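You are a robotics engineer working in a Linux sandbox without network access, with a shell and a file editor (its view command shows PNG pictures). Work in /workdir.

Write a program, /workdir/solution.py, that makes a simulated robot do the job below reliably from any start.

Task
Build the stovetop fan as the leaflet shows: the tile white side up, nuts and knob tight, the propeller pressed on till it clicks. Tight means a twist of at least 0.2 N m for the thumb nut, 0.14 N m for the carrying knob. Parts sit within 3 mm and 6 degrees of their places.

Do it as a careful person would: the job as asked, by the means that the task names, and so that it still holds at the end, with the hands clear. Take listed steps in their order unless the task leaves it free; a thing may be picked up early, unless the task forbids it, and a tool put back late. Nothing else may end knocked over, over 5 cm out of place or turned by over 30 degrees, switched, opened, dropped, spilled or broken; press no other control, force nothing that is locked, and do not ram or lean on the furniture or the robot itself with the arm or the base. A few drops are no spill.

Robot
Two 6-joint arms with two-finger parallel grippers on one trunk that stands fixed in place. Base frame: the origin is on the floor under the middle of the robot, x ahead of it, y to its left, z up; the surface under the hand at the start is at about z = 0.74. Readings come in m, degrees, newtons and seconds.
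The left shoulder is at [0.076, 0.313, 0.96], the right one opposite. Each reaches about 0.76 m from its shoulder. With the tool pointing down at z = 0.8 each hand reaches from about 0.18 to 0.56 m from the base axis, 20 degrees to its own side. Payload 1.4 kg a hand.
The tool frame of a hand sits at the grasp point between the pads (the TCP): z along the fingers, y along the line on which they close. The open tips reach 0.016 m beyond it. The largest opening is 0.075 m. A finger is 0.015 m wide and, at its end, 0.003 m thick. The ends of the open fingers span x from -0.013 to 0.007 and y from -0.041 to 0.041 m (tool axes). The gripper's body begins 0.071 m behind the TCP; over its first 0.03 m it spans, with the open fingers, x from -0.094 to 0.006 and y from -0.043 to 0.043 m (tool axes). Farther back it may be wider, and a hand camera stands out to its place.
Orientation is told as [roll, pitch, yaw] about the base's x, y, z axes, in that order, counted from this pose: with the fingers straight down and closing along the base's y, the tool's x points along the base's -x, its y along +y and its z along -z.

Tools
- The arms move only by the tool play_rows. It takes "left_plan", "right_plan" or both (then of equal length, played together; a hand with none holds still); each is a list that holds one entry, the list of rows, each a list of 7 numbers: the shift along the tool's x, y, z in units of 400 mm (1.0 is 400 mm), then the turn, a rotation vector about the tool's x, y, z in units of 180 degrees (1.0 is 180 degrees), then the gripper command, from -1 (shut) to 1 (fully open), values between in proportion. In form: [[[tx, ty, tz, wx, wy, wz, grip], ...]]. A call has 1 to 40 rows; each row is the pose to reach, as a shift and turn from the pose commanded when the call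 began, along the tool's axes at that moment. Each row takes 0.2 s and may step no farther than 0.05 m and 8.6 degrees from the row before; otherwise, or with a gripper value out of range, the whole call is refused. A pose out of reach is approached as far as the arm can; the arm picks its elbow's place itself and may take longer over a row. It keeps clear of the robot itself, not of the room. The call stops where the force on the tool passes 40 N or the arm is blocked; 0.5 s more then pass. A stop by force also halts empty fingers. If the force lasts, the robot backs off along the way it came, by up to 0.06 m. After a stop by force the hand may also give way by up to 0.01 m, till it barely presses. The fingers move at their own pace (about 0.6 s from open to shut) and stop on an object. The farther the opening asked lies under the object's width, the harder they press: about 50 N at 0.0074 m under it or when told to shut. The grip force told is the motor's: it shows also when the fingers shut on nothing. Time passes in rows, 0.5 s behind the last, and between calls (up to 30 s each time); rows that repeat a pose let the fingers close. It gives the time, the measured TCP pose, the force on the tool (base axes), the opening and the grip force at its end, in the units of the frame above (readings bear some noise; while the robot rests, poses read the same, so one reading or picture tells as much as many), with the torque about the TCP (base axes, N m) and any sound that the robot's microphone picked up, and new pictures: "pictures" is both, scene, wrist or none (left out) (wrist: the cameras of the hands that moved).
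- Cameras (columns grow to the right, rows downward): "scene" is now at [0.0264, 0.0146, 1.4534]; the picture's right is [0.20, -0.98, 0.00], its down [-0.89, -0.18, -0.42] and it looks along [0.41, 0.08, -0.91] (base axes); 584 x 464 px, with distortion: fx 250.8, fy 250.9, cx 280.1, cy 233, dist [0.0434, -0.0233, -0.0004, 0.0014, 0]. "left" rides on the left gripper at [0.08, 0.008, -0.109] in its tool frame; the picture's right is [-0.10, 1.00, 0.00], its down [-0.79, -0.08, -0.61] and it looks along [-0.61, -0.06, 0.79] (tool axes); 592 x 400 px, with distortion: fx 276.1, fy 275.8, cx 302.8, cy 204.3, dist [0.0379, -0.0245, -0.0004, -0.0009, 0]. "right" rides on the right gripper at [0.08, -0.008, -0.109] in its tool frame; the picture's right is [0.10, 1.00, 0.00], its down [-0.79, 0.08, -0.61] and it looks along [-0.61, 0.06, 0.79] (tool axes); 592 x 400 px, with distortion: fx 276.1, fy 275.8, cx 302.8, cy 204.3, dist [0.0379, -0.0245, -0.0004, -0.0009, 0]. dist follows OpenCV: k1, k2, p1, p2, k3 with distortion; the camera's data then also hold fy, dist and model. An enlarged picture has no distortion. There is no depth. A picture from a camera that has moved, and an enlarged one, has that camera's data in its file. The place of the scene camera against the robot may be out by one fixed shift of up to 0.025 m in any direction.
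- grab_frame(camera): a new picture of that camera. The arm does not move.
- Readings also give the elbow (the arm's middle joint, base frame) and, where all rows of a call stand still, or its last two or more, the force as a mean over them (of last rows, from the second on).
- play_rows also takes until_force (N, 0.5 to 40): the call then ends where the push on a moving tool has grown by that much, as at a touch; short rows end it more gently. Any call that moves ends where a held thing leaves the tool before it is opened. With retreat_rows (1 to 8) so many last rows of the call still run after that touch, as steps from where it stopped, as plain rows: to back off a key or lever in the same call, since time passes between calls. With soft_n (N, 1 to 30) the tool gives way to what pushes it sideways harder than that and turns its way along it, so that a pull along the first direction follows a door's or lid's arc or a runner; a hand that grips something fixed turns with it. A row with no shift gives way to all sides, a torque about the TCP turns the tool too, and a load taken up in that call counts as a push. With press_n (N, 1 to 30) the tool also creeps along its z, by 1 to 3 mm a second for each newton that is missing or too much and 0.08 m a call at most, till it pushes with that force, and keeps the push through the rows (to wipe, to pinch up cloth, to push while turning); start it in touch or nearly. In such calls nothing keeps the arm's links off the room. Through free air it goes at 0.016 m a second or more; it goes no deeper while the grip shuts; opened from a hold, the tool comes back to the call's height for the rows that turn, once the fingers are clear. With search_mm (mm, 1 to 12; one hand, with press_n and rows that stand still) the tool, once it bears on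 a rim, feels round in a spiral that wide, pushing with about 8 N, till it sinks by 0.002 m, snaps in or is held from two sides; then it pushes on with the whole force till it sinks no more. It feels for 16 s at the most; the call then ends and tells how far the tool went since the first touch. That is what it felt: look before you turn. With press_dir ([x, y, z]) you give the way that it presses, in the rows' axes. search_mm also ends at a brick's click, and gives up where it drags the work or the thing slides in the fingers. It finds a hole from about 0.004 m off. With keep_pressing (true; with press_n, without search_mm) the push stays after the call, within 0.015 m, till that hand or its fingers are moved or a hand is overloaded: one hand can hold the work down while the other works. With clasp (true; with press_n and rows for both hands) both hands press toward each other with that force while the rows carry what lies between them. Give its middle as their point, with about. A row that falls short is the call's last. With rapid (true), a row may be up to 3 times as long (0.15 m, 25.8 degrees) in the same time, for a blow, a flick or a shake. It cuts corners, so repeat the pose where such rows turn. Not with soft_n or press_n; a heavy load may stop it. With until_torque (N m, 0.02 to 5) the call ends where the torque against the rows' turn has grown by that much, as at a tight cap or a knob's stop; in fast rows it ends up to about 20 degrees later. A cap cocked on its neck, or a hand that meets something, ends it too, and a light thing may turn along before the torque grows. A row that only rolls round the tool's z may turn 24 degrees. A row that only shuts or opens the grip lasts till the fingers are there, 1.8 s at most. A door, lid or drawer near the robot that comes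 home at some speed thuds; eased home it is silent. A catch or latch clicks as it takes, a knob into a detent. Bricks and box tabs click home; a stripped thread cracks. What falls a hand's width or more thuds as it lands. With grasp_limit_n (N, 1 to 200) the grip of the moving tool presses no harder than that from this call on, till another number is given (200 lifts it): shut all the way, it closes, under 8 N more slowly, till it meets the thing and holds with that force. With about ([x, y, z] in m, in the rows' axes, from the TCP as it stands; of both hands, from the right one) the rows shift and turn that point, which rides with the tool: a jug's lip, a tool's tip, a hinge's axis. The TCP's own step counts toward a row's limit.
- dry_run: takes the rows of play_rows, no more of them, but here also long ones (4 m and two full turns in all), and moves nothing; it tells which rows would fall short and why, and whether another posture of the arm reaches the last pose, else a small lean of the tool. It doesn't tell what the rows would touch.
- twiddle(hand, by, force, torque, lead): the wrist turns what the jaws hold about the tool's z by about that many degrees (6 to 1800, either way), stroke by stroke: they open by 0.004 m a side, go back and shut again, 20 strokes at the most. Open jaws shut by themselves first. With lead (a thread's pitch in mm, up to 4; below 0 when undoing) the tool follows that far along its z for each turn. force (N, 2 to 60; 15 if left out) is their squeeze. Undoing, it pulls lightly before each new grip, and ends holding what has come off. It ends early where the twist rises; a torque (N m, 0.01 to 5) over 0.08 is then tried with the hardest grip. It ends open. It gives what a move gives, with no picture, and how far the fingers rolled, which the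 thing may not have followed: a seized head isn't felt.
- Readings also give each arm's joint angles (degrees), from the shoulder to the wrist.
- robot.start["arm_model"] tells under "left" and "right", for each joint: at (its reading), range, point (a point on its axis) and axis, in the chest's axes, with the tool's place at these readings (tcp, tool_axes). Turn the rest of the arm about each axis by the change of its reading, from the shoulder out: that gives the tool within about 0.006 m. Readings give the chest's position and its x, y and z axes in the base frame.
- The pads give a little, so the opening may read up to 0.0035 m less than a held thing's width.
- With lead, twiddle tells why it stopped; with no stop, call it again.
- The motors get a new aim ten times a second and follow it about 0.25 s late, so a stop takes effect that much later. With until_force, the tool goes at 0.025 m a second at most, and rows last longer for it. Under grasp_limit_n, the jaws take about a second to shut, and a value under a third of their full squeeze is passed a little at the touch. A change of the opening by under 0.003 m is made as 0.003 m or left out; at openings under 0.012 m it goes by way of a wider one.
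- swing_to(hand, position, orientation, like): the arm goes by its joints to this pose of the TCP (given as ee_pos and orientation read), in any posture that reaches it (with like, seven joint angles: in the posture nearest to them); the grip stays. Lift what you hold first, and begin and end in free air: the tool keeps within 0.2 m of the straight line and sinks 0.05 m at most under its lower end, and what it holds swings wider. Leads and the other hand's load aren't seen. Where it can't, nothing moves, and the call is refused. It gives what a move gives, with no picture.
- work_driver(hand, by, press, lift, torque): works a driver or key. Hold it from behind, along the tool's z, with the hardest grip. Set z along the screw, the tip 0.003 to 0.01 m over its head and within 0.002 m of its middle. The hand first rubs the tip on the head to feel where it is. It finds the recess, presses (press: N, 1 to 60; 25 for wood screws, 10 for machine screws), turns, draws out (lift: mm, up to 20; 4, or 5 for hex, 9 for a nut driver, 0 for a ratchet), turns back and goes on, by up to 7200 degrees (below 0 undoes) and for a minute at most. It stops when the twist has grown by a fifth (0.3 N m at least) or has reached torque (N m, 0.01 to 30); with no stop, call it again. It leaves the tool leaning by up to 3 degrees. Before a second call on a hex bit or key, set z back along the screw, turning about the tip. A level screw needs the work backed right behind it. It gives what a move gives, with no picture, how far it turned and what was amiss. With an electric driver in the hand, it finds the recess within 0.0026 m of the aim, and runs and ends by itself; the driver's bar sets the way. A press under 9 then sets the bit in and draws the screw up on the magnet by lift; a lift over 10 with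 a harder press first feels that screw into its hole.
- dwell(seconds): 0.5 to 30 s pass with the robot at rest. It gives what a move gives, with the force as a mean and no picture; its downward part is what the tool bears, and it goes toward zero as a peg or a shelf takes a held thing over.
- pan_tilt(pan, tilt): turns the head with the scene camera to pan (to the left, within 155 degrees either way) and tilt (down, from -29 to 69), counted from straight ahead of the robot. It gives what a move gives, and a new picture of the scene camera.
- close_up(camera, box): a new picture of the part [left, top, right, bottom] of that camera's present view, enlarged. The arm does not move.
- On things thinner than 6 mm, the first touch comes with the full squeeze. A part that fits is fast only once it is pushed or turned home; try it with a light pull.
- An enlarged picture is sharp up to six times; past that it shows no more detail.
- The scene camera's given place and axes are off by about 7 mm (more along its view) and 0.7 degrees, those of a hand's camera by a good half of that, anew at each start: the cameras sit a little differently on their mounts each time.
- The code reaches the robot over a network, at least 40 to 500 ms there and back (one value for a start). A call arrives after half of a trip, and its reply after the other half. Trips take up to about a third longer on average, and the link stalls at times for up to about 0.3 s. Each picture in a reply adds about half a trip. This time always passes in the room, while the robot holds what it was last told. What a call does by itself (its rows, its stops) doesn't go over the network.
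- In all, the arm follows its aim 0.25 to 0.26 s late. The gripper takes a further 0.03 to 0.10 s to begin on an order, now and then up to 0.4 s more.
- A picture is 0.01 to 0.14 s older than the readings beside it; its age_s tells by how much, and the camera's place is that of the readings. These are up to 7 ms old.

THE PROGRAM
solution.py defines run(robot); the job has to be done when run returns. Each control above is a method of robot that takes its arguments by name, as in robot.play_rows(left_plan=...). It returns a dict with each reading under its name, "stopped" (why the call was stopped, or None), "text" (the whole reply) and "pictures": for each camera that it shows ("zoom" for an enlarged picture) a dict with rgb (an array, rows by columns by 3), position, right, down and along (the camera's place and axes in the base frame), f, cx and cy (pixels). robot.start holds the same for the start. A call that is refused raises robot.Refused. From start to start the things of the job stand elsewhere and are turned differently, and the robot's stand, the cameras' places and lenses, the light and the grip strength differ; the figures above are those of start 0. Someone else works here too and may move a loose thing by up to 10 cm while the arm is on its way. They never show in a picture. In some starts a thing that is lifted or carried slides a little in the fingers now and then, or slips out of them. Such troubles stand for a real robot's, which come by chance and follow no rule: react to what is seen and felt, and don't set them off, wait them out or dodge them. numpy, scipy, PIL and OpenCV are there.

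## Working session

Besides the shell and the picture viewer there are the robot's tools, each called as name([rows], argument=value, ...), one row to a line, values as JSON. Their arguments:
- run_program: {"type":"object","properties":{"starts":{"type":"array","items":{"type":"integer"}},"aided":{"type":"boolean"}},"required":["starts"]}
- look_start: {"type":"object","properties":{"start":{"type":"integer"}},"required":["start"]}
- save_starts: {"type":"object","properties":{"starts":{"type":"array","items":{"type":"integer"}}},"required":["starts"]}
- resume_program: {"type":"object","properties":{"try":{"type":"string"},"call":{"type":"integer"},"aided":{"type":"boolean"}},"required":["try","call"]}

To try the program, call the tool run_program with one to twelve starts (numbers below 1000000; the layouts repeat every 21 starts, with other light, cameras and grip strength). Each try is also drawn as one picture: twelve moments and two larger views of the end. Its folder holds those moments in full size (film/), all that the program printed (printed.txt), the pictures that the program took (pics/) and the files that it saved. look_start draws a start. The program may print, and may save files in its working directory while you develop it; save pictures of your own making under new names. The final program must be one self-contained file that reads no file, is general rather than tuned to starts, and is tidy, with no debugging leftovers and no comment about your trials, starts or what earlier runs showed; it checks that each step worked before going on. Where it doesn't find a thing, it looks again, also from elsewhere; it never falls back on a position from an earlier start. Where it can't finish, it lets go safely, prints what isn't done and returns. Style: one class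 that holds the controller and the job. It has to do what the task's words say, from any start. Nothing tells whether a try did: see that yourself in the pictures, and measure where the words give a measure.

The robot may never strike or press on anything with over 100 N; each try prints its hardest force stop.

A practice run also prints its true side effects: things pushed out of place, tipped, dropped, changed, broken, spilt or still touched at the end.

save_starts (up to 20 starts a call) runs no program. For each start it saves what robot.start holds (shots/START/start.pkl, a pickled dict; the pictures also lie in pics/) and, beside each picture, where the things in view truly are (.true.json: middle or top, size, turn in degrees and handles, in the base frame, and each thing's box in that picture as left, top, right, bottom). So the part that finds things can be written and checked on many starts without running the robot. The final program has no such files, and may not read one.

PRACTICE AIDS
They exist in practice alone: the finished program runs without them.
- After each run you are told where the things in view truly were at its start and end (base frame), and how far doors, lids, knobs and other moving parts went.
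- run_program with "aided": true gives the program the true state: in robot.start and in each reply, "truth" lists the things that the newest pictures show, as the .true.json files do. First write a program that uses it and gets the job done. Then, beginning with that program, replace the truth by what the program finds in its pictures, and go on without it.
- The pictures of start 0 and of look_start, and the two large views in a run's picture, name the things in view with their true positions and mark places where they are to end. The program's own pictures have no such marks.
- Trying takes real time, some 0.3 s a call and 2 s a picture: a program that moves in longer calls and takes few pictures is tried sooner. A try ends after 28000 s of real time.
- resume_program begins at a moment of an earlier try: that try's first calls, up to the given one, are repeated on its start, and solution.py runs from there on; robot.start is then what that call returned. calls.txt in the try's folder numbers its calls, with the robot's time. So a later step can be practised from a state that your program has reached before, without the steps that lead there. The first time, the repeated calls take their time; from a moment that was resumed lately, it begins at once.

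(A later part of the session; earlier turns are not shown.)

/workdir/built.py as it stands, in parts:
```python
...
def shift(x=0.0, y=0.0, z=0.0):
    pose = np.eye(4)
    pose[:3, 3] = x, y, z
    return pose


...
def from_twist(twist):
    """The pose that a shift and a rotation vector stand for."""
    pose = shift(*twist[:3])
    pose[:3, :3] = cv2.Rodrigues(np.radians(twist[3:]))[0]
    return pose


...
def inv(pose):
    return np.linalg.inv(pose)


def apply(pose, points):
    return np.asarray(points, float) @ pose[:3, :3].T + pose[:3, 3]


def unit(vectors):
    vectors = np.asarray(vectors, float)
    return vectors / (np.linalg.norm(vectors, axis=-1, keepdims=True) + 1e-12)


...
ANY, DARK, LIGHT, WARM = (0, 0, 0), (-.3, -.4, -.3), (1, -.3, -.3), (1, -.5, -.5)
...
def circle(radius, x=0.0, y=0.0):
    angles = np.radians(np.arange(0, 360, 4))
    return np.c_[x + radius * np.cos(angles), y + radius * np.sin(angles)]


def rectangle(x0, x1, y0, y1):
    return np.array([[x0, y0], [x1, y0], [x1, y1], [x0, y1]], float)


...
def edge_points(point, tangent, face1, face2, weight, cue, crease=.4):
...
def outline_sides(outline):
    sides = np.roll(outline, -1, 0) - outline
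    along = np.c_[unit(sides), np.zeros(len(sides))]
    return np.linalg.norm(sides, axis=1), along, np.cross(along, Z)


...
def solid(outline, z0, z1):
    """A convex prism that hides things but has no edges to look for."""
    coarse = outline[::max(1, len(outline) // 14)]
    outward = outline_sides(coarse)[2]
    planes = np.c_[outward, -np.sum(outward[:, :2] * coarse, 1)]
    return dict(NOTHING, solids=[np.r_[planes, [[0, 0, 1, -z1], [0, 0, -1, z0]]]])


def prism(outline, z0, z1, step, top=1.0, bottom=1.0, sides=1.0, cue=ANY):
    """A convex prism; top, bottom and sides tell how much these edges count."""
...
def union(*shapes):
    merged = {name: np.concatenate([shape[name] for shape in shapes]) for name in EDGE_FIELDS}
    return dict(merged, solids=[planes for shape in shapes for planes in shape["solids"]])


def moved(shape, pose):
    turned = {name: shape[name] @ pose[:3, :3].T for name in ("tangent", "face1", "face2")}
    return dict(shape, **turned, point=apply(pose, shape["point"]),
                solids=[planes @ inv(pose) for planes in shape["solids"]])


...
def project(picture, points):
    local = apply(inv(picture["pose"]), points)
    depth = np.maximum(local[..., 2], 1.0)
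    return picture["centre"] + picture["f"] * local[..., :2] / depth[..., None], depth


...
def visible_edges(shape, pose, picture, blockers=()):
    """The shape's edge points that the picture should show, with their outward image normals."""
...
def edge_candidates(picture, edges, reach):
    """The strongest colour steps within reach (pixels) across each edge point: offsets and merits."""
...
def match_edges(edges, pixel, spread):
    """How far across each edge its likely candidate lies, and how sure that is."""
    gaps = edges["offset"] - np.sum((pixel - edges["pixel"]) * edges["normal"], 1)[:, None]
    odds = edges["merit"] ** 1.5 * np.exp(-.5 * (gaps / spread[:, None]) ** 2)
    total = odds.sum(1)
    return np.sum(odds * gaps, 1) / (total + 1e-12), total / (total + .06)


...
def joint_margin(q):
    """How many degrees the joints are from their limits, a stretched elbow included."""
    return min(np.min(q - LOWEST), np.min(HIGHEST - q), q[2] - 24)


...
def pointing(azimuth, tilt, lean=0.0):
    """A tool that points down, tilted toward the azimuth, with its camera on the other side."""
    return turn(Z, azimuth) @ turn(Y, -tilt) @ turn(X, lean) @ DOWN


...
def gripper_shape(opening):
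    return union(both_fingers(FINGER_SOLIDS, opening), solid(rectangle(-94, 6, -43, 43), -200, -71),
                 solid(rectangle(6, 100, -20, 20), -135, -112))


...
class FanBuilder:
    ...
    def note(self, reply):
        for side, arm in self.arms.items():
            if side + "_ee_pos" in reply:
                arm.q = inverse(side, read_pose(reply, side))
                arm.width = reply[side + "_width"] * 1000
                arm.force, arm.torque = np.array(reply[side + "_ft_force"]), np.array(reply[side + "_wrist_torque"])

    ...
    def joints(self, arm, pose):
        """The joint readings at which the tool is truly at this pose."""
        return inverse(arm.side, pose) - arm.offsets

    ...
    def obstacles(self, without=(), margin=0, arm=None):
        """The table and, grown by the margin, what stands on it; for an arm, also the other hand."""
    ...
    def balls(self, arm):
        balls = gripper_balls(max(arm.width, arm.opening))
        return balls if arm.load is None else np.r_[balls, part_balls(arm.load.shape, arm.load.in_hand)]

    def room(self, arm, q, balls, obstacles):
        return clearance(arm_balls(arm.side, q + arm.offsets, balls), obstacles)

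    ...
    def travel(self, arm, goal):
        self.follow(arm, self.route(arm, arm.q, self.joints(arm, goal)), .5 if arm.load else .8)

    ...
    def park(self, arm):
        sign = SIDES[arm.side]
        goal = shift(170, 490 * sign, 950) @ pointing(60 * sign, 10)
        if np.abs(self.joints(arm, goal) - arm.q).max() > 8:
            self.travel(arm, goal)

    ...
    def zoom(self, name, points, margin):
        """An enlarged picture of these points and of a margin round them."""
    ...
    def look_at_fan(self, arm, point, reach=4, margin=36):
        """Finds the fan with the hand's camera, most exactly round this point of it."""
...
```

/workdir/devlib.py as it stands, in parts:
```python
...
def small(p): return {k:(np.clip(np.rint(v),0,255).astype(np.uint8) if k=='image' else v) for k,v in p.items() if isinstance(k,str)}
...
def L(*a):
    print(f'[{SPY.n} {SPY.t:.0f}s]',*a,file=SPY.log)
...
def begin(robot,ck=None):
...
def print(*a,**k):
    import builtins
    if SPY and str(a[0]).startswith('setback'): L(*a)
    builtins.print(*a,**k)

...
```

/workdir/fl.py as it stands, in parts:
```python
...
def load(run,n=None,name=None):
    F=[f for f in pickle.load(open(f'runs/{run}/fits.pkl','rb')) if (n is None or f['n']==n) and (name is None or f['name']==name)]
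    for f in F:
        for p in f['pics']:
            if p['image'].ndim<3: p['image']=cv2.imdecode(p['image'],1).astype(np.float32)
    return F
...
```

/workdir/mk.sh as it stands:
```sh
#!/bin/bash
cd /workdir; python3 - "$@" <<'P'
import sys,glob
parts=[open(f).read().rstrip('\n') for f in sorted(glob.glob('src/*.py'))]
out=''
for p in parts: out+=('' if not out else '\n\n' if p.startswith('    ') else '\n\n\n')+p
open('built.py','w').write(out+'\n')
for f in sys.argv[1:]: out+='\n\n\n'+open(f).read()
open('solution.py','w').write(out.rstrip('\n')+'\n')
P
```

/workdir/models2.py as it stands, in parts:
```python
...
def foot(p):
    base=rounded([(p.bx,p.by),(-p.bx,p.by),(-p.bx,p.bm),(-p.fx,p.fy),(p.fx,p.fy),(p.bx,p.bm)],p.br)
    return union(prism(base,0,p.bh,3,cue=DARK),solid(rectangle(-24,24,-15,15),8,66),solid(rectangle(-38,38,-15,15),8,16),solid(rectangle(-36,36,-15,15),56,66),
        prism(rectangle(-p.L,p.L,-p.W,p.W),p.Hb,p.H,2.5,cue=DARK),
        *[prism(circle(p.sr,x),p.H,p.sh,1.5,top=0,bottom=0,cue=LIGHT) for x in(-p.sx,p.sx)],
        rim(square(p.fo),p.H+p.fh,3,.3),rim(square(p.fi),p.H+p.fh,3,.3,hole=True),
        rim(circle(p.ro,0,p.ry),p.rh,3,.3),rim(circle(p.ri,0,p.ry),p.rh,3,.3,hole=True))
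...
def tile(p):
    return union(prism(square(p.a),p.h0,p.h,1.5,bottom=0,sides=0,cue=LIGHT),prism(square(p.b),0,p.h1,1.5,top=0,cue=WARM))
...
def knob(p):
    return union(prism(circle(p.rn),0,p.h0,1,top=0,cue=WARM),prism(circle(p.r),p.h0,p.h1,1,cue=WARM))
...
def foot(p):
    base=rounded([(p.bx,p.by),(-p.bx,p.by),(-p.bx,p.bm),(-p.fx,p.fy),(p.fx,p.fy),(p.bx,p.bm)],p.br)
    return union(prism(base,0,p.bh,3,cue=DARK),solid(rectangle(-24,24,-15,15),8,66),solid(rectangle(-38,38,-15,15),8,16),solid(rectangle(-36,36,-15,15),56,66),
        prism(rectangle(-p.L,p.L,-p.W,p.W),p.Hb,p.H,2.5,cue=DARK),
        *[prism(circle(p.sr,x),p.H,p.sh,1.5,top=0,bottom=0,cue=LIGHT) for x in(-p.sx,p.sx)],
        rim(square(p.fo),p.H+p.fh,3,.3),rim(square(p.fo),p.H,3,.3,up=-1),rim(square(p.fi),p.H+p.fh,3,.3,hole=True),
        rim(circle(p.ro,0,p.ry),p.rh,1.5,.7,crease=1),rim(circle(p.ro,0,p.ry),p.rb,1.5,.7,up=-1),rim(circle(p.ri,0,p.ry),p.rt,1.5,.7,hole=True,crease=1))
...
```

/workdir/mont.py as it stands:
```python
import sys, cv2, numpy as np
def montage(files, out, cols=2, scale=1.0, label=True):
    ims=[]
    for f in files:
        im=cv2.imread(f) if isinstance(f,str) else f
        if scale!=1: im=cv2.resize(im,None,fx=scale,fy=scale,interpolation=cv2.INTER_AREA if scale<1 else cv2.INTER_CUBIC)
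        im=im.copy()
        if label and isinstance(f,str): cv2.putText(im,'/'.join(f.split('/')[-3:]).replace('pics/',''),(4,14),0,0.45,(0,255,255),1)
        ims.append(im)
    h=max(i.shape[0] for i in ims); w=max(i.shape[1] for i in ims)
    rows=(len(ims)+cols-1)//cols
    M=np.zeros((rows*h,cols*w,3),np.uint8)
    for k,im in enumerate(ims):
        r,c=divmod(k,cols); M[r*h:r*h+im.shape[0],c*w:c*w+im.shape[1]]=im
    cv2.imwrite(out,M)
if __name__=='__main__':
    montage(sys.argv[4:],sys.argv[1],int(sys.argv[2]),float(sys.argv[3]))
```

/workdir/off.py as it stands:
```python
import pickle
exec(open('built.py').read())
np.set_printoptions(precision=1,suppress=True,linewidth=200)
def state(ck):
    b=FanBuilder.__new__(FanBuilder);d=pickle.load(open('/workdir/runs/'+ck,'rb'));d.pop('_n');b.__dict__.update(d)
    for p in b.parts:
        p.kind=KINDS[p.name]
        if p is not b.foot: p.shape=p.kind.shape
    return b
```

```bash
cd /workdir && ./lg 047 130 | head -75; ls runs/047_start1/fits | sed -n 1,40p | tr '\n' ' '
```

```text
[1228 0s] PICK motor ('right', 90, 35) [ 460.25 -222.58]
[1247 2286s] WATCH motor [-0.38 -0.19 45.21] tilt [-0.1  1.8] yaw 0.6 w 29.2 q 0.82
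[1247 2286s] checkpoint motorover
[1250 2291s] WATCH motor [-1.05 -0.27  6.69] tilt [-0.2  1.3] yaw 0.2 w 29.2 q 0.78
[1253 2293s] WATCH motor [-0.82 -2.64  0.96] tilt [-0.1  1.8] yaw -0.2 w 29.2 q 0.78
[1256 2296s] WATCH motor [-0.1  -0.92  2.21] tilt [-0.2  1.6] yaw -0.4 w 29.2 q 0.76
[1259 2299s] WATCH motor [-0.26 -0.79  2.36] tilt [0.4 1.4] yaw -0.6 w 29.2 q 0.78
[1262 2302s] WATCH motor [-0.31 -0.56  2.52] tilt [0.5 1. ] yaw -0.6 w 29.2 q 0.78
[1265 2304s] WATCH motor [-0.17 -1.51  2.52] tilt [0. 2.] yaw -0.6 w 29.2 q 0.79
[1268 2307s] WATCH motor [-0.31 -1.19  2.46] tilt [0.6 1.6] yaw -0.7 w 29.2 q 0.73
[1271 2310s] WATCH motor [ 0.28 -0.96  2.43] tilt [-0.2  1.7] yaw -0.3 w 29.2 q 0.80
[1274 2313s] WATCH motor [ 0.26 -1.23  2.32] tilt [-0.   1.9] yaw -0.5 w 29.2 q 0.79
[1277 2315s] WATCH motor [ 0.21 -0.74  2.27] tilt [-0.2  1.5] yaw -0.2 w 29.2 q 0.79
[1280 2318s] WATCH motor [ 0.19 -0.56  2.12] tilt [-0.3  1.6] yaw -0.3 w 29.2 q 0.78
[1283 2321s] WATCH motor [ 0.16 -1.26  2.31] tilt [0.3 1.7] yaw -0.6 w 29.2 q 0.75
[1286 2324s] WATCH motor [ 0.18 -0.86  2.32] tilt [0.1 1.5] yaw -0.4 w 29.2 q 0.76
[1289 2326s] WATCH motor [ 0.05 -0.64  2.07] tilt [0.1 1.6] yaw -0.7 w 29.2 q 0.78
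[1292 2329s] WATCH motor [-0.23  0.46  3.91] tilt [ 0.7 -0.6] yaw -1.1 w 29.2 q 0.77
[1295 2333s] WATCH motor [-0.01 -1.42  1.09] tilt [0.4 2.2] yaw -0.9 w 29.2 q 0.77
[1298 2335s] WATCH motor [0.04 0.67 8.62] tilt [-0.  -2.8] yaw -0.2 w 29.2 q 0.82
[1301 2338s] WATCH motor [ 0.2  -1.09  1.27] tilt [0.7 2.1] yaw -0.1 w 29.2 q 0.77
[1304 2341s] WATCH motor [-0.22  0.58  5.04] tilt [ 0.5 -1.6] yaw -0.5 w 29.2 q 0.79
[1307 2344s] WATCH motor [-0.06  0.93  1.36] tilt [ 0.3 -1.4] yaw -0.1 w 29.2 q 0.76
[1310 2347s] WATCH motor [ 0.04 -0.51  2.35] tilt [0.6 1.1] yaw -0.1 w 29.2 q 0.79
[1313 2350s] WATCH motor [ 0.27 -1.17  2.83] tilt [0.8 1. ] yaw -0.5 w 29.2 q 0.76
[1316 2352s] WATCH motor [0.06 0.57 2.55] tilt [ 0.2 -0.1] yaw 0.3 w 29.2 q 0.78
[1319 2356s] WATCH motor [0.   0.68 0.82] tilt [0.3 0.5] yaw 0.4 w 29.2 q 0.80
[1322 2358s] WATCH motor [ 1.42 -1.03  7.6 ] tilt [-0.2 -1. ] yaw -0.3 w 29.2 q 0.77
[1325 2361s] WATCH motor [ 0.2  -1.04  3.71] tilt [ 0.7 -0. ] yaw -0.1 w 29.2 q 0.79
[1328 2364s] WATCH motor [ 0.05 -0.04  3.32] tilt [ 0.2 -0.1] yaw 0.1 w 29.1 q 0.80
[1331 2367s] WATCH motor [0.07 0.44 3.29] tilt [ 0.2 -0.4] yaw 0.1 w 29.1 q 0.78
[1334 2370s] WATCH motor [ 0.08 -0.88  1.11] tilt [0.2 0.9] yaw 0.2 w 29.1 q 0.78
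[1337 2373s] WATCH motor [ 0.09  1.2  11.47] tilt [-0.1 -2.4] yaw -0.4 w 29.1 q 0.85
[1340 2376s] WATCH motor [ 0.08 -0.39  1.39] tilt [0.5 2. ] yaw -0.3 w 29.1 q 0.78
[1343 2379s] WATCH motor [-0.05  1.13  6.81] tilt [-0.  -2.3] yaw -0.5 w 29.1 q 0.75
[1346 2382s] WATCH motor [ 0.22 -0.04  2.75] tilt [0.1 1.7] yaw -0.1 w 29.1 q 0.79
[1349 2385s] WATCH motor [0.14 0.33 4.29] tilt [ 0.1 -0.1] yaw -0.3 w 29.1 q 0.77
[1352 2388s] WATCH motor [ 0.16 -0.35  1.29] tilt [0.1 0.6] yaw -0.1 w 29.1 q 0.75
[1355 2391s] WATCH motor [0.13 0.77 7.44] tilt [-0.2 -2. ] yaw -0.2 w 29.1 q 0.81
[1358 2394s] WATCH motor [ 0.21 -0.84  1.68] tilt [0.3 1.8] yaw -0.2 w 29.1 q 0.78
[1361 2397s] WATCH motor [-0.25  0.24  4.71] tilt [ 0.1 -0.8] yaw -0.5 w 29.1 q 0.81
[1364 2400s] WATCH motor [-0.28  0.56  5.08] tilt [ 0.7 -1.9] yaw -0.5 w 29.1 q 0.78
[1367 2402s] WATCH motor [ 0.15 -0.69  2.81] tilt [0.8 1.2] yaw -0.2 w 29.1 q 0.80
[1370 2405s] WATCH motor [ 0.24 -0.64  2.72] tilt [0.4 1.5] yaw 0.1 w 29.1 q 0.77
[1373 2408s] WATCH motor [ 0.21 -0.78  2.93] tilt [0.5 1.4] yaw -0.1 w 29.1 q 0.77
[1376 2411s] WATCH motor [ 0.21 -0.73  2.71] tilt [0.1 1.9] yaw 0.1 w 29.1 q 0.77
[1379 2414s] WATCH motor [-0.02  0.87  5.51] tilt [ 0.  -1.9] yaw -0.2 w 29.1 q 0.79
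[1382 2417s] WATCH motor [ 0.38 -0.61  1.75] tilt [-0.2  0.3] yaw 0.2 w 29.1 q 0.76
[1385 2420s] WATCH motor [ 0.35 -0.51  1.79] tilt [0.1 0.1] yaw -0.2 w 29.1 q 0.79
[1388 2422s] WATCH motor [ 0.38 -0.62  1.93] tilt [-0.  0.] yaw -0.1 w 29.1 q 0.77
[1391 2425s] WATCH motor [ 0.23 -0.7   1.88] tilt [0.  0.2] yaw -0.3 w 29.1 q 0.81
[1394 2428s] WATCH motor [ 0.23 -1.13  1.96] tilt [0.3 0.4] yaw -0.6 w 29.1 q 0.77
[1397 2431s] WATCH motor [-0.03  0.82  1.84] tilt [ 0.3 -1. ] yaw -0.1 w 29.1 q 0.80
[1400 2434s] WATCH motor [-0.04  0.88  0.94] tilt [ 0.4 -0.8] yaw -0.1 w 29.1 q 0.79
[1403 2437s] WATCH motor [ 1.35 -1.82  6.49] tilt [ 0.1 -0.7] yaw -0.5 w 29.1 q 0.77
[1406 2440s] WATCH motor [ 0.17 -2.46  1.71] tilt [0.8 1.3] yaw -0.4 w 29.1 q 0.79
[1409 2442s] WATCH motor [ 0.22 -2.31  1.58] tilt [0.5 1.5] yaw -0.0 w 29.1 q 0.77
[1412 2445s] WATCH motor [ 0.25 -2.29  1.76] tilt [0.5 1.3] yaw -0.0 w 29.1 q 0.75
[1415 2448s] WATCH motor [ 0.29 -2.27  1.77] tilt [0.4 1.3] yaw -0.0 w 29.1 q 0.76
[1418 2450s] WATCH motor [ 0.07 -1.32  1.81] tilt [0.4 0.4] yaw 0.1 w 29.1 q 0.76
[1421 2453s] WATCH motor [ 0.07 -1.18  1.74] tilt [0.5 0.4] yaw 0.1 w 29.1 q 0.76
[1424 2456s] WATCH motor [-0.01 -0.38  1.63] tilt [ 0.6 -0.3] yaw -0.0 w 29.1 q 0.79
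[1427 2459s] WATCH motor [ 0.28 -1.91  1.77] tilt [0.3 1. ] yaw -0.1 w 29.1 q 0.77
[1430 2462s] WATCH motor [ 0.13 -1.23  1.59] tilt [0.5 0.7] yaw -0.0 w 29.1 q 0.79
[1433 2464s] WATCH motor [-0.03 -0.24  1.65] tilt [ 0.5 -0.3] yaw 0.0 w 29.1 q 0.75
[1436 2468s] WATCH motor [ 0.26 -2.41  1.2 ] tilt [0.5 1.5] yaw -0.1 w 29.1 q 0.76
[1439 2470s] WATCH motor [0.25 1.95 8.04] tilt [ 0.  -2.5] yaw -0.2 w 29.1 q 0.78
[1442 2474s] WATCH motor [0.3  0.53 2.18] tilt [0.6 2. ] yaw -0.0 w 29.1 q 0.77
[1445 2477s] WATCH motor [0.12 1.99 6.8 ] tilt [ 0.3 -2.3] yaw -0.3 w 29.1 q 0.75
[1448 2480s] WATCH motor [0.23 1.34 5.53] tilt [ 0.9 -0.2] yaw -0.1 w 29.1 q 0.78
[1451 2483s] WATCH motor [0.4  0.32 1.21] tilt [0.5 1.9] yaw 0.0 w 29.1 q 0.77
[1454 2486s] WATCH motor [ 0.82  0.47 10.78] tilt [-0.4 -1.8] yaw 0.0 w 29.1 q 0.81
[1457 2489s] WATCH motor [-0.02  0.72  0.93] tilt [ 0.4 -0.3] yaw 0.2 w 29.1 q 0.80
[1460 2491s] WATCH motor [-0.03  0.67  5.03] tilt [ 0.8 -1.7] yaw -0.1 w 29.1 q 0.77
[1463 2494s] WATCH motor [0.18 0.06 4.9 ] tilt [ 0.3 -1. ] yaw 0.1 w 29.1 q 0.80
1232_motor0.jpg 1234_motor0.jpg 1236_motor0.jpg 1238_motor0.jpg 1240_motor0.jpg 1242_motor0.jpg 1244_motor0.jpg 1247_fan0.jpg 1247_fan1.jpg 1247_motor0.jpg 1250_fan0.jpg 1250_fan1.jpg 1250_motor0.jpg 1253_fan0.jpg 1253_fan1.jpg 1253_motor0.jpg 1256_fan0.jpg 1256_fan1.jpg 1256_motor0.jpg 1259_fan0.jpg 1259_fan1.jpg 1259_motor0.jpg 1262_fan0.jpg 1262_fan1.jpg 1262_motor0.jpg 1265_fan0.jpg 1265_fan1.jpg 1265_motor0.jpg 1268_fan0.jpg 1268_fan1.jpg 1268_motor0.jpg 1271_fan0.jpg 1271_fan1.jpg 1271_motor0.jpg 1274_fan0.jpg 1274_fan1.jpg 1274_motor0.jpg 1277_fan0.jpg 1277_fan1.jpg 1277_motor0.jpg 
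```

```bash
cd /workdir && python3 mont.py tmp/m.png 3 0.9 runs/047_start1/pics/1247_zoom.png runs/047_start1/fits/1247_fan1.jpg runs/047_start1/fits/1247_motor0.jpg runs/047_start1/pics/1319_zoom.png runs/047_start1/fits/1319_fan1.jpg runs/047_start1/fits/1319_motor0.jpg runs/047_start1/fits/1319_fan0.jpg runs/047_start1/fits/1234_motor0.jpg runs/047_start1/fits/1244_motor0.jpg; ls runs/047_start1/pics | head -3
```

```text
1311_zoom.json
1311_zoom.png
1315_zoom.json[ WARN:0@0.029] global loadsave.cpp:275 findDecoder imread_('runs/047_start1/pics/1247_zoom.png'): can't open/read file: check file path/integrity
Traceback (most recent call last):
  File "/workdir/mont.py", line 17, in <module>
    montage(sys.argv[4:],sys.argv[1],int(sys.argv[2]),float(sys.argv[3]))
    ~~~~~~~^^^^^^^^^^^^^^^^^^^^^^^^^^^^^^^^^^^^^^^^^^^^^^^^^^^^^^^^^^^^^^
  File "/workdir/mont.py", line 6, in montage
    if scale!=1: im=cv2.resize(im,None,fx=scale,fy=scale,interpolation=cv2.INTER_AREA if scale<1 else cv2.INTER_CUBIC)
                    ~~~~~~~~~~^^^^^^^^^^^^^^^^^^^^^^^^^^^^^^^^^^^^^^^^^^^^^^^^^^^^^^^^^^^^^^^^^^^^^^^^^^^^^^^^^^^^^^^^
cv2.error: OpenCV(4.12.0) /io/opencv/modules/imgproc/src/resize.cpp:4208: error: (-215:Assertion failed) !ssize.empty() in function 'resize'
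```

View /workdir/tmp/m.png

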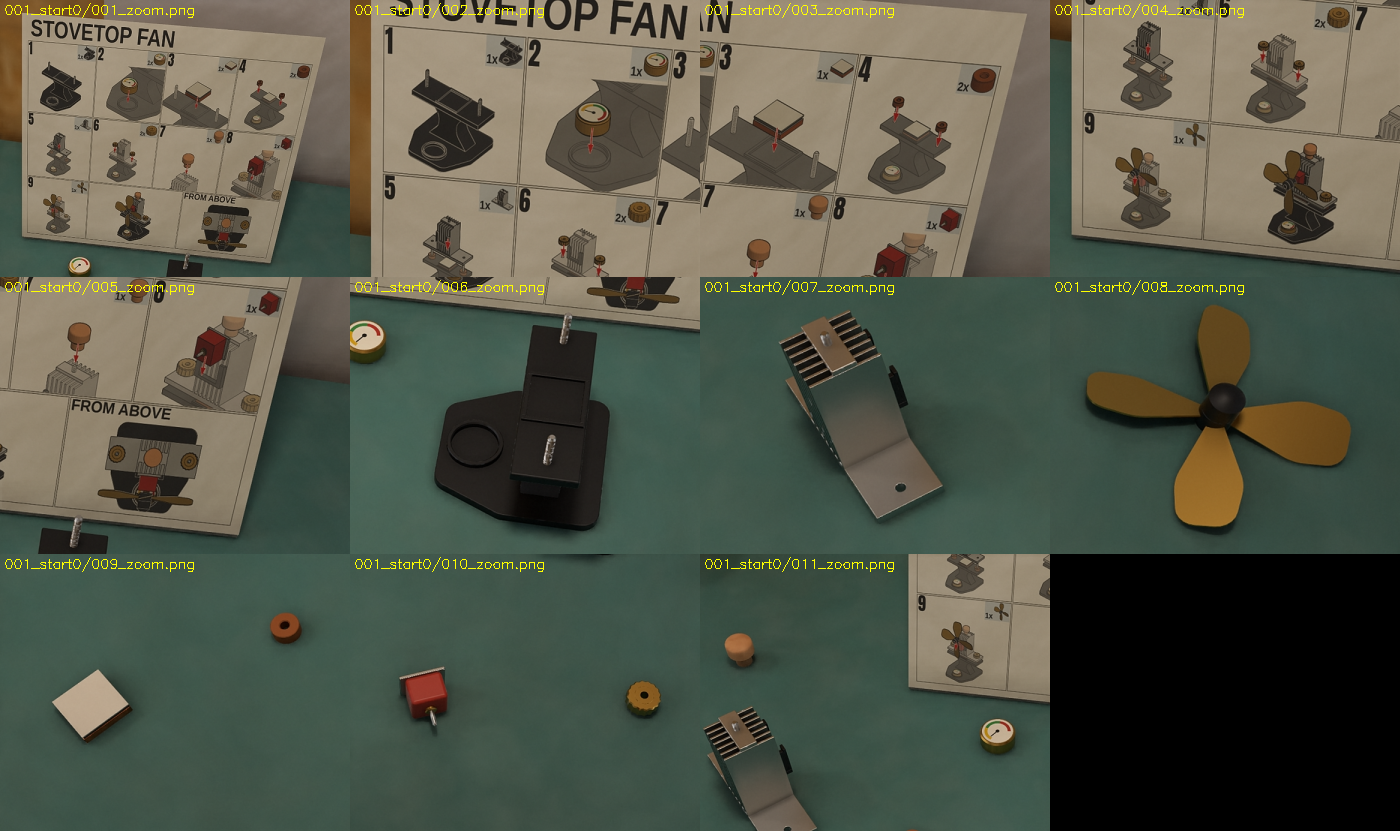

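```bash
cd /workdir && python3 mont.py tmp/m.png 3 0.8 runs/047_start1/fits/1247_fan1.jpg runs/047_start1/fits/1247_motor0.jpg runs/047_start1/pics/1319_zoom.png runs/047_start1/fits/1319_fan1.jpg runs/047_start1/fits/1319_motor0.jpg runs/047_start1/fits/1319_fan0.jpg runs/047_start1/fits/1234_motor0.jpg runs/047_start1/fits/1238_motor0.jpg runs/047_start1/fits/1244_motor0.jpg && echo ok
```

```text
ok
```

View /workdir/tmp/m.png

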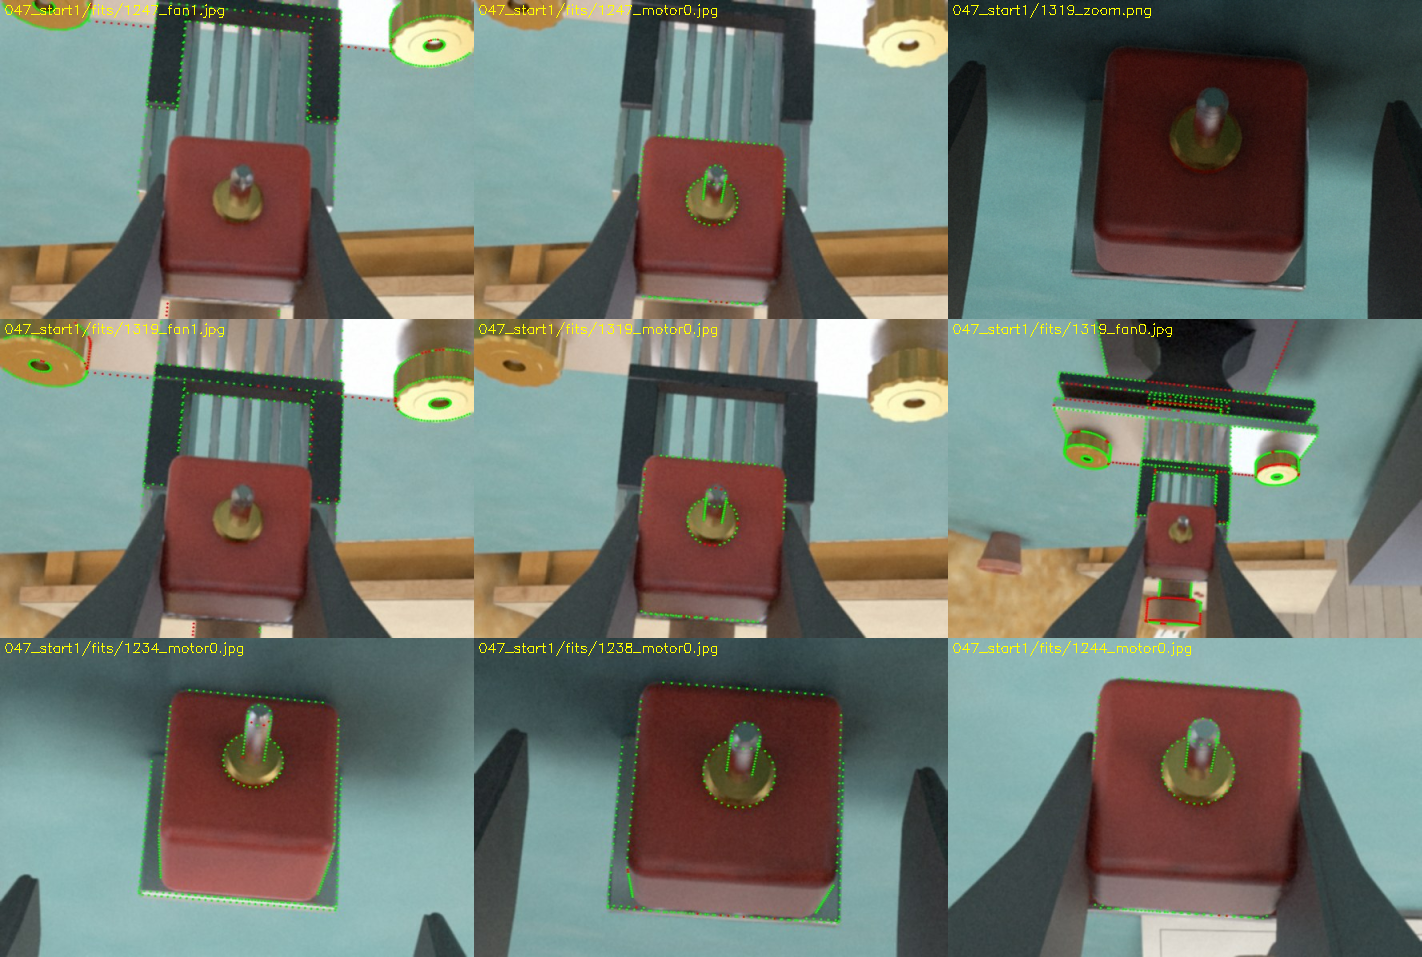

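```bash
cd /workdir && cat > dev_c.py <<'P'
def shot(b,a,pt,r,name):
    pic=b.zoom(a.side,apply(b.foot.pose,[pt]),r);pic=dict(pic,pose=inv(b.foot.pose)@pic['pose'])
    cv2.imwrite(name+'.png',(255*(pic['image'][::-1,::-1,::-1].clip(0,255)/255)**.6).astype(np.uint8));pickle.dump(small(pic),open(name+'.pkl','wb'))
@guarded
def run(robot):
    b=begin(robot,'046_start1/knob.pkl');b.note(robot.start)
    r=b.rear;f=b.front
    b.park(r)
    pt=np.array([0,-29,151.]);k=0
    for a,cands in ((f,[(90,-25),(90,-15),(90,0),(130,-10),(50,-10),(170,20),(180,30),(160,30),(20,20)]),(r,[(0,-25),(0,-10),(0,10),(0,30),(-20,30),(-10,40),(-40,-20)])):
        for az,t in cands:
            for d in (125,140,160,190):
                pose=b.foot.pose@shift(*pt)@pointing(az,t)@shift(*-apply(a.mount,[0,0,d]));q=b.joints(a,pose)
                if joint_margin(q)>3 and b.room(a,q,b.balls(a),b.obstacles(arm=a))>10: break
            else: L('none',a.side,az,t);continue
            b.travel(a,pose);b.look_at_fan(a,pt,15);shot(b,a,pt,28,f'p{k}');L(k,a.side,az,t,d);k+=1
        b.park(a)
P
./mk.sh devlib.py dev_c.py
```

```text
(no output)
```

resume_program(try="046_start1", call=1228)

```text
start 1: the program ran to its end; ended at 2309 s after 19 calls; force stops 0; side effects: none; picture: runs/048_start1/film.png
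truly, at the start (base frame, m): fan foot middle [0.314, -0.025, 0.791], turned -60.0 degrees; round thermometer middle [0.57, -0.135, 0.747], turned -151.0 degrees; thermo tile middle [0.479, 0.093, 0.745], turned -38.0 degrees; finned block middle [0.587, 0.217, 0.79], turned -105.0 degrees; fan motor middle [0.453, -0.207, 0.755], turned -101.0 degrees; insulating spacer middle [0.545, 0.029, 0.745], turned 3.0 degrees; insulating spacer middle [0.477, 0.157, 0.745], turned 69.0 degrees; thumb nut middle [0.508, -0.279, 0.747], turned -176.0 degrees; thumb nut middle [0.381, -0.318, 0.747], turned 40.0 degrees; carrying knob middle [0.672, -0.027, 0.754], turned -23.0 degrees; propeller middle [0.539, -0.455, 0.755], turned 47.0 degrees
truly, at the end (base frame, m): fan foot middle [0.296, 0.057, 0.791], turned -22.0 degrees; round thermometer middle [0.281, 0.019, 0.755], turned -118.0 degrees; thermo tile middle [0.302, 0.074, 0.819], turned -22.0 degrees; finned block middle [0.301, 0.07, 0.874], turned -23.0 degrees; fan motor middle [0.453, -0.207, 0.755], turned -101.0 degrees; thumb nut middle [0.358, 0.051, 0.838], turned 165.0 degrees; thumb nut middle [0.247, 0.097, 0.838], turned 138.0 degrees; carrying knob middle [0.302, 0.073, 0.93], turned 21.0 degrees; propeller middle [0.539, -0.455, 0.755], turned 47.0 degrees
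```

```bash
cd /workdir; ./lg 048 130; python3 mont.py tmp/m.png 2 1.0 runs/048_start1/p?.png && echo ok
```

```text
[1229 2258s] none right 90 -25
[1229 2258s] none right 90 -15
[1233 2265s] 0 right 90 0 190
[1233 2265s] none right 130 -10
[1233 2265s] none right 50 -10
[1233 2265s] none right 170 20
[1233 2265s] none right 180 30
[1237 2274s] 1 right 160 30 190
[1237 2274s] none right 20 20
[1238 2285s] none left 0 -25
[1238 2285s] none left 0 -10
[1238 2285s] none left 0 10
[1242 2293s] 2 left 0 30 190
[1242 2293s] none left -20 30
[1246 2298s] 3 left -10 40 190
[1246 2298s] none left -40 -20
ok
```

View /workdir/tmp/m.png

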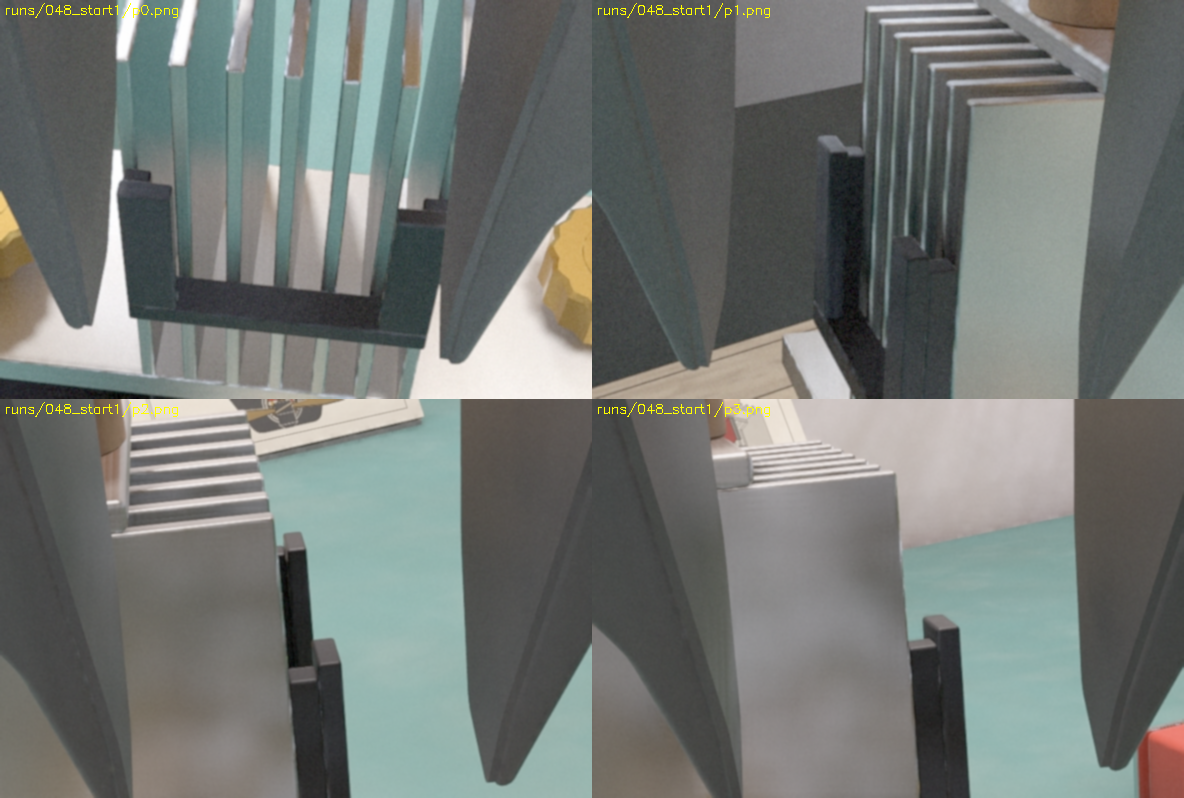

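```bash
cd /workdir && cat > t.py <<'P'
from off import *
pics=[pickle.load(open(f'runs/048_start1/p{k}.pkl','rb')) for k in range(4)]
for p in pics: p['image']=p['image'].astype(np.float32)
names='face lipin lipout xin xout wallin wallout liptop walltop floor fintop finx'.split()
v0=np.array([-25.9,-29.2,-32.3,16,23.4,19.6,23.4,151.8,149,123.5,171.7,23.9])
def model(v):
    face,lipin,lipout,xin,xout,wallin,wallout,liptop,walltop,floor,fintop,finx=v
    P=[]
    for s in (-1,1):
        P.append(prism(rectangle(*sorted((s*xin,s*xout)),lipout,lipin),floor,liptop,30,bottom=0,top=0,sides=0))
        P.append(prism(rectangle(*sorted((s*wallin,s*wallout)),lipin,face),floor,walltop,30,bottom=0,top=0,sides=0))
    P.append(solid(rectangle(-finx,finx,face,26),90,fintop))
    P.append(solid(rectangle(-xout,xout,lipout,face),floor-3,floor))
    def box(x0,x1,y0,y1,z0,z1,w=1,top=True):
        o=rectangle(x0,x1,y0,y1);N=outline_sides(o)[2];out=[]
        for k in range(4):
            a,b=o[k],o[(k+1)%4];t=np.r_[unit(b-a),0]
            if top: out.append(edge_points(np.linspace([*a,z1],[*b,z1],10)[1:-1],t,Z,N[k],w,ANY,1))
            out.append(edge_points(np.linspace([*a,z0],[*a,z1],22)[1:-1],Z,N[k-1],N[k],w,ANY,.5))
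        return out
    for s in (-1,1):
        P+=box(*sorted((s*xin,s*xout)),lipout,lipin,floor,liptop)
        P+=box(*sorted((s*wallin,s*wallout)),lipin,face,floor,walltop)
    P+=box(-xout,xout,lipout,face,floor-3,floor,1)
    for x in np.linspace(-finx+1.2,finx-1.2,7): P+=box(x-1.2,x+1.2,face,26,152,fintop,.5)
    return union(*P)
blk=[moved(gripper_shape(40),p['pose']@inv(shift(80,0,-109)))['solids'] for p in pics]
x=np.r_[v0,np.zeros(24)]
def poses(x): return [shift(0,-29,150)@from_twist(x[12+6*k:18+6*k])@shift(0,29,-150) for k in range(4)]
for it,sp in enumerate((4,3,2,1.5,1,1,1)):
    m=model(x[:12]);E=[]
    for p,T in zip(pics,poses(x)):
        e=visible_edges(m,T,p);e['offset'],e['merit']=edge_candidates(p,e,2+2.2*sp);gap,tr=match_edges(e,e['pixel'],np.full(len(e['index']),sp));E.append((e,gap,tr))
    def res(x):
        m=model(x[:12]);r=[(x[:12]-v0)/([.01]+[2]*11),x[12:]/np.tile([.7,.7,.7,.3,.3,.3],4)]
        for p,T,(e,gap,tr) in zip(pics,poses(x),E):
            px=project(p,apply(T,m['point'][e['index']]))[0];r.append((np.sum((px-e['pixel'])*e['normal'],1)-gap)*np.sqrt(tr*e['weight'])/sp)
        return np.concatenate(r)
    x=least_squares(res,x,loss='soft_l1').x
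np.set_printoptions(precision=2)
print(dict(zip(names,x[:12].round(2).tolist())));print(x[12:].reshape(4,6))
m=model(x[:12]);out=[]
for p,T in zip(pics,poses(x)):
    a=cv2.resize((255*(p['image'][:,:,::-1]/255)**.5).astype(np.uint8),None,fx=2,fy=2,interpolation=cv2.INTER_CUBIC)
    e=visible_edges(m,T,p)
    for u in e['pixel']: cv2.circle(a,tuple(np.rint((u*2+.5)*16).astype(int)),14,(0,255,0),-1,cv2.LINE_AA,4)
    c=(project(p,np.array([[0,-29,148.]]))[0][0]*2).astype(int);x0=np.clip(c[0]-350,0,a.shape[1]-700);y0=np.clip(c[1]-230,0,a.shape[0]-460)
    out.append(a[y0:y0+460,x0:x0+700][::-1,::-1])
cv2.imwrite('tmp/m.png',np.vstack([np.hstack(out[:2]),np.hstack(out[2:])]))
P
python3 t.py
```

```text
{'face': -25.9, 'lipin': -29.72, 'lipout': -32.71, 'xin': 15.57, 'xout': 23.13, 'wallin': 19.29, 'wallout': 23.4, 'liptop': 151.57, 'walltop': 149.61, 'floor': 123.96, 'fintop': 171.73, 'finx': 23.68}
[[-0.84 -0.45  1.31 -0.71 -0.11 -0.37]
 [-0.53  0.19  0.16 -0.45  0.45 -0.17]
 [-0.01  0.3  -0.2  -0.14 -0.32 -0.19]
 [ 0.15 -0.1  -0.62 -0.14 -0.26 -0.11]]
```

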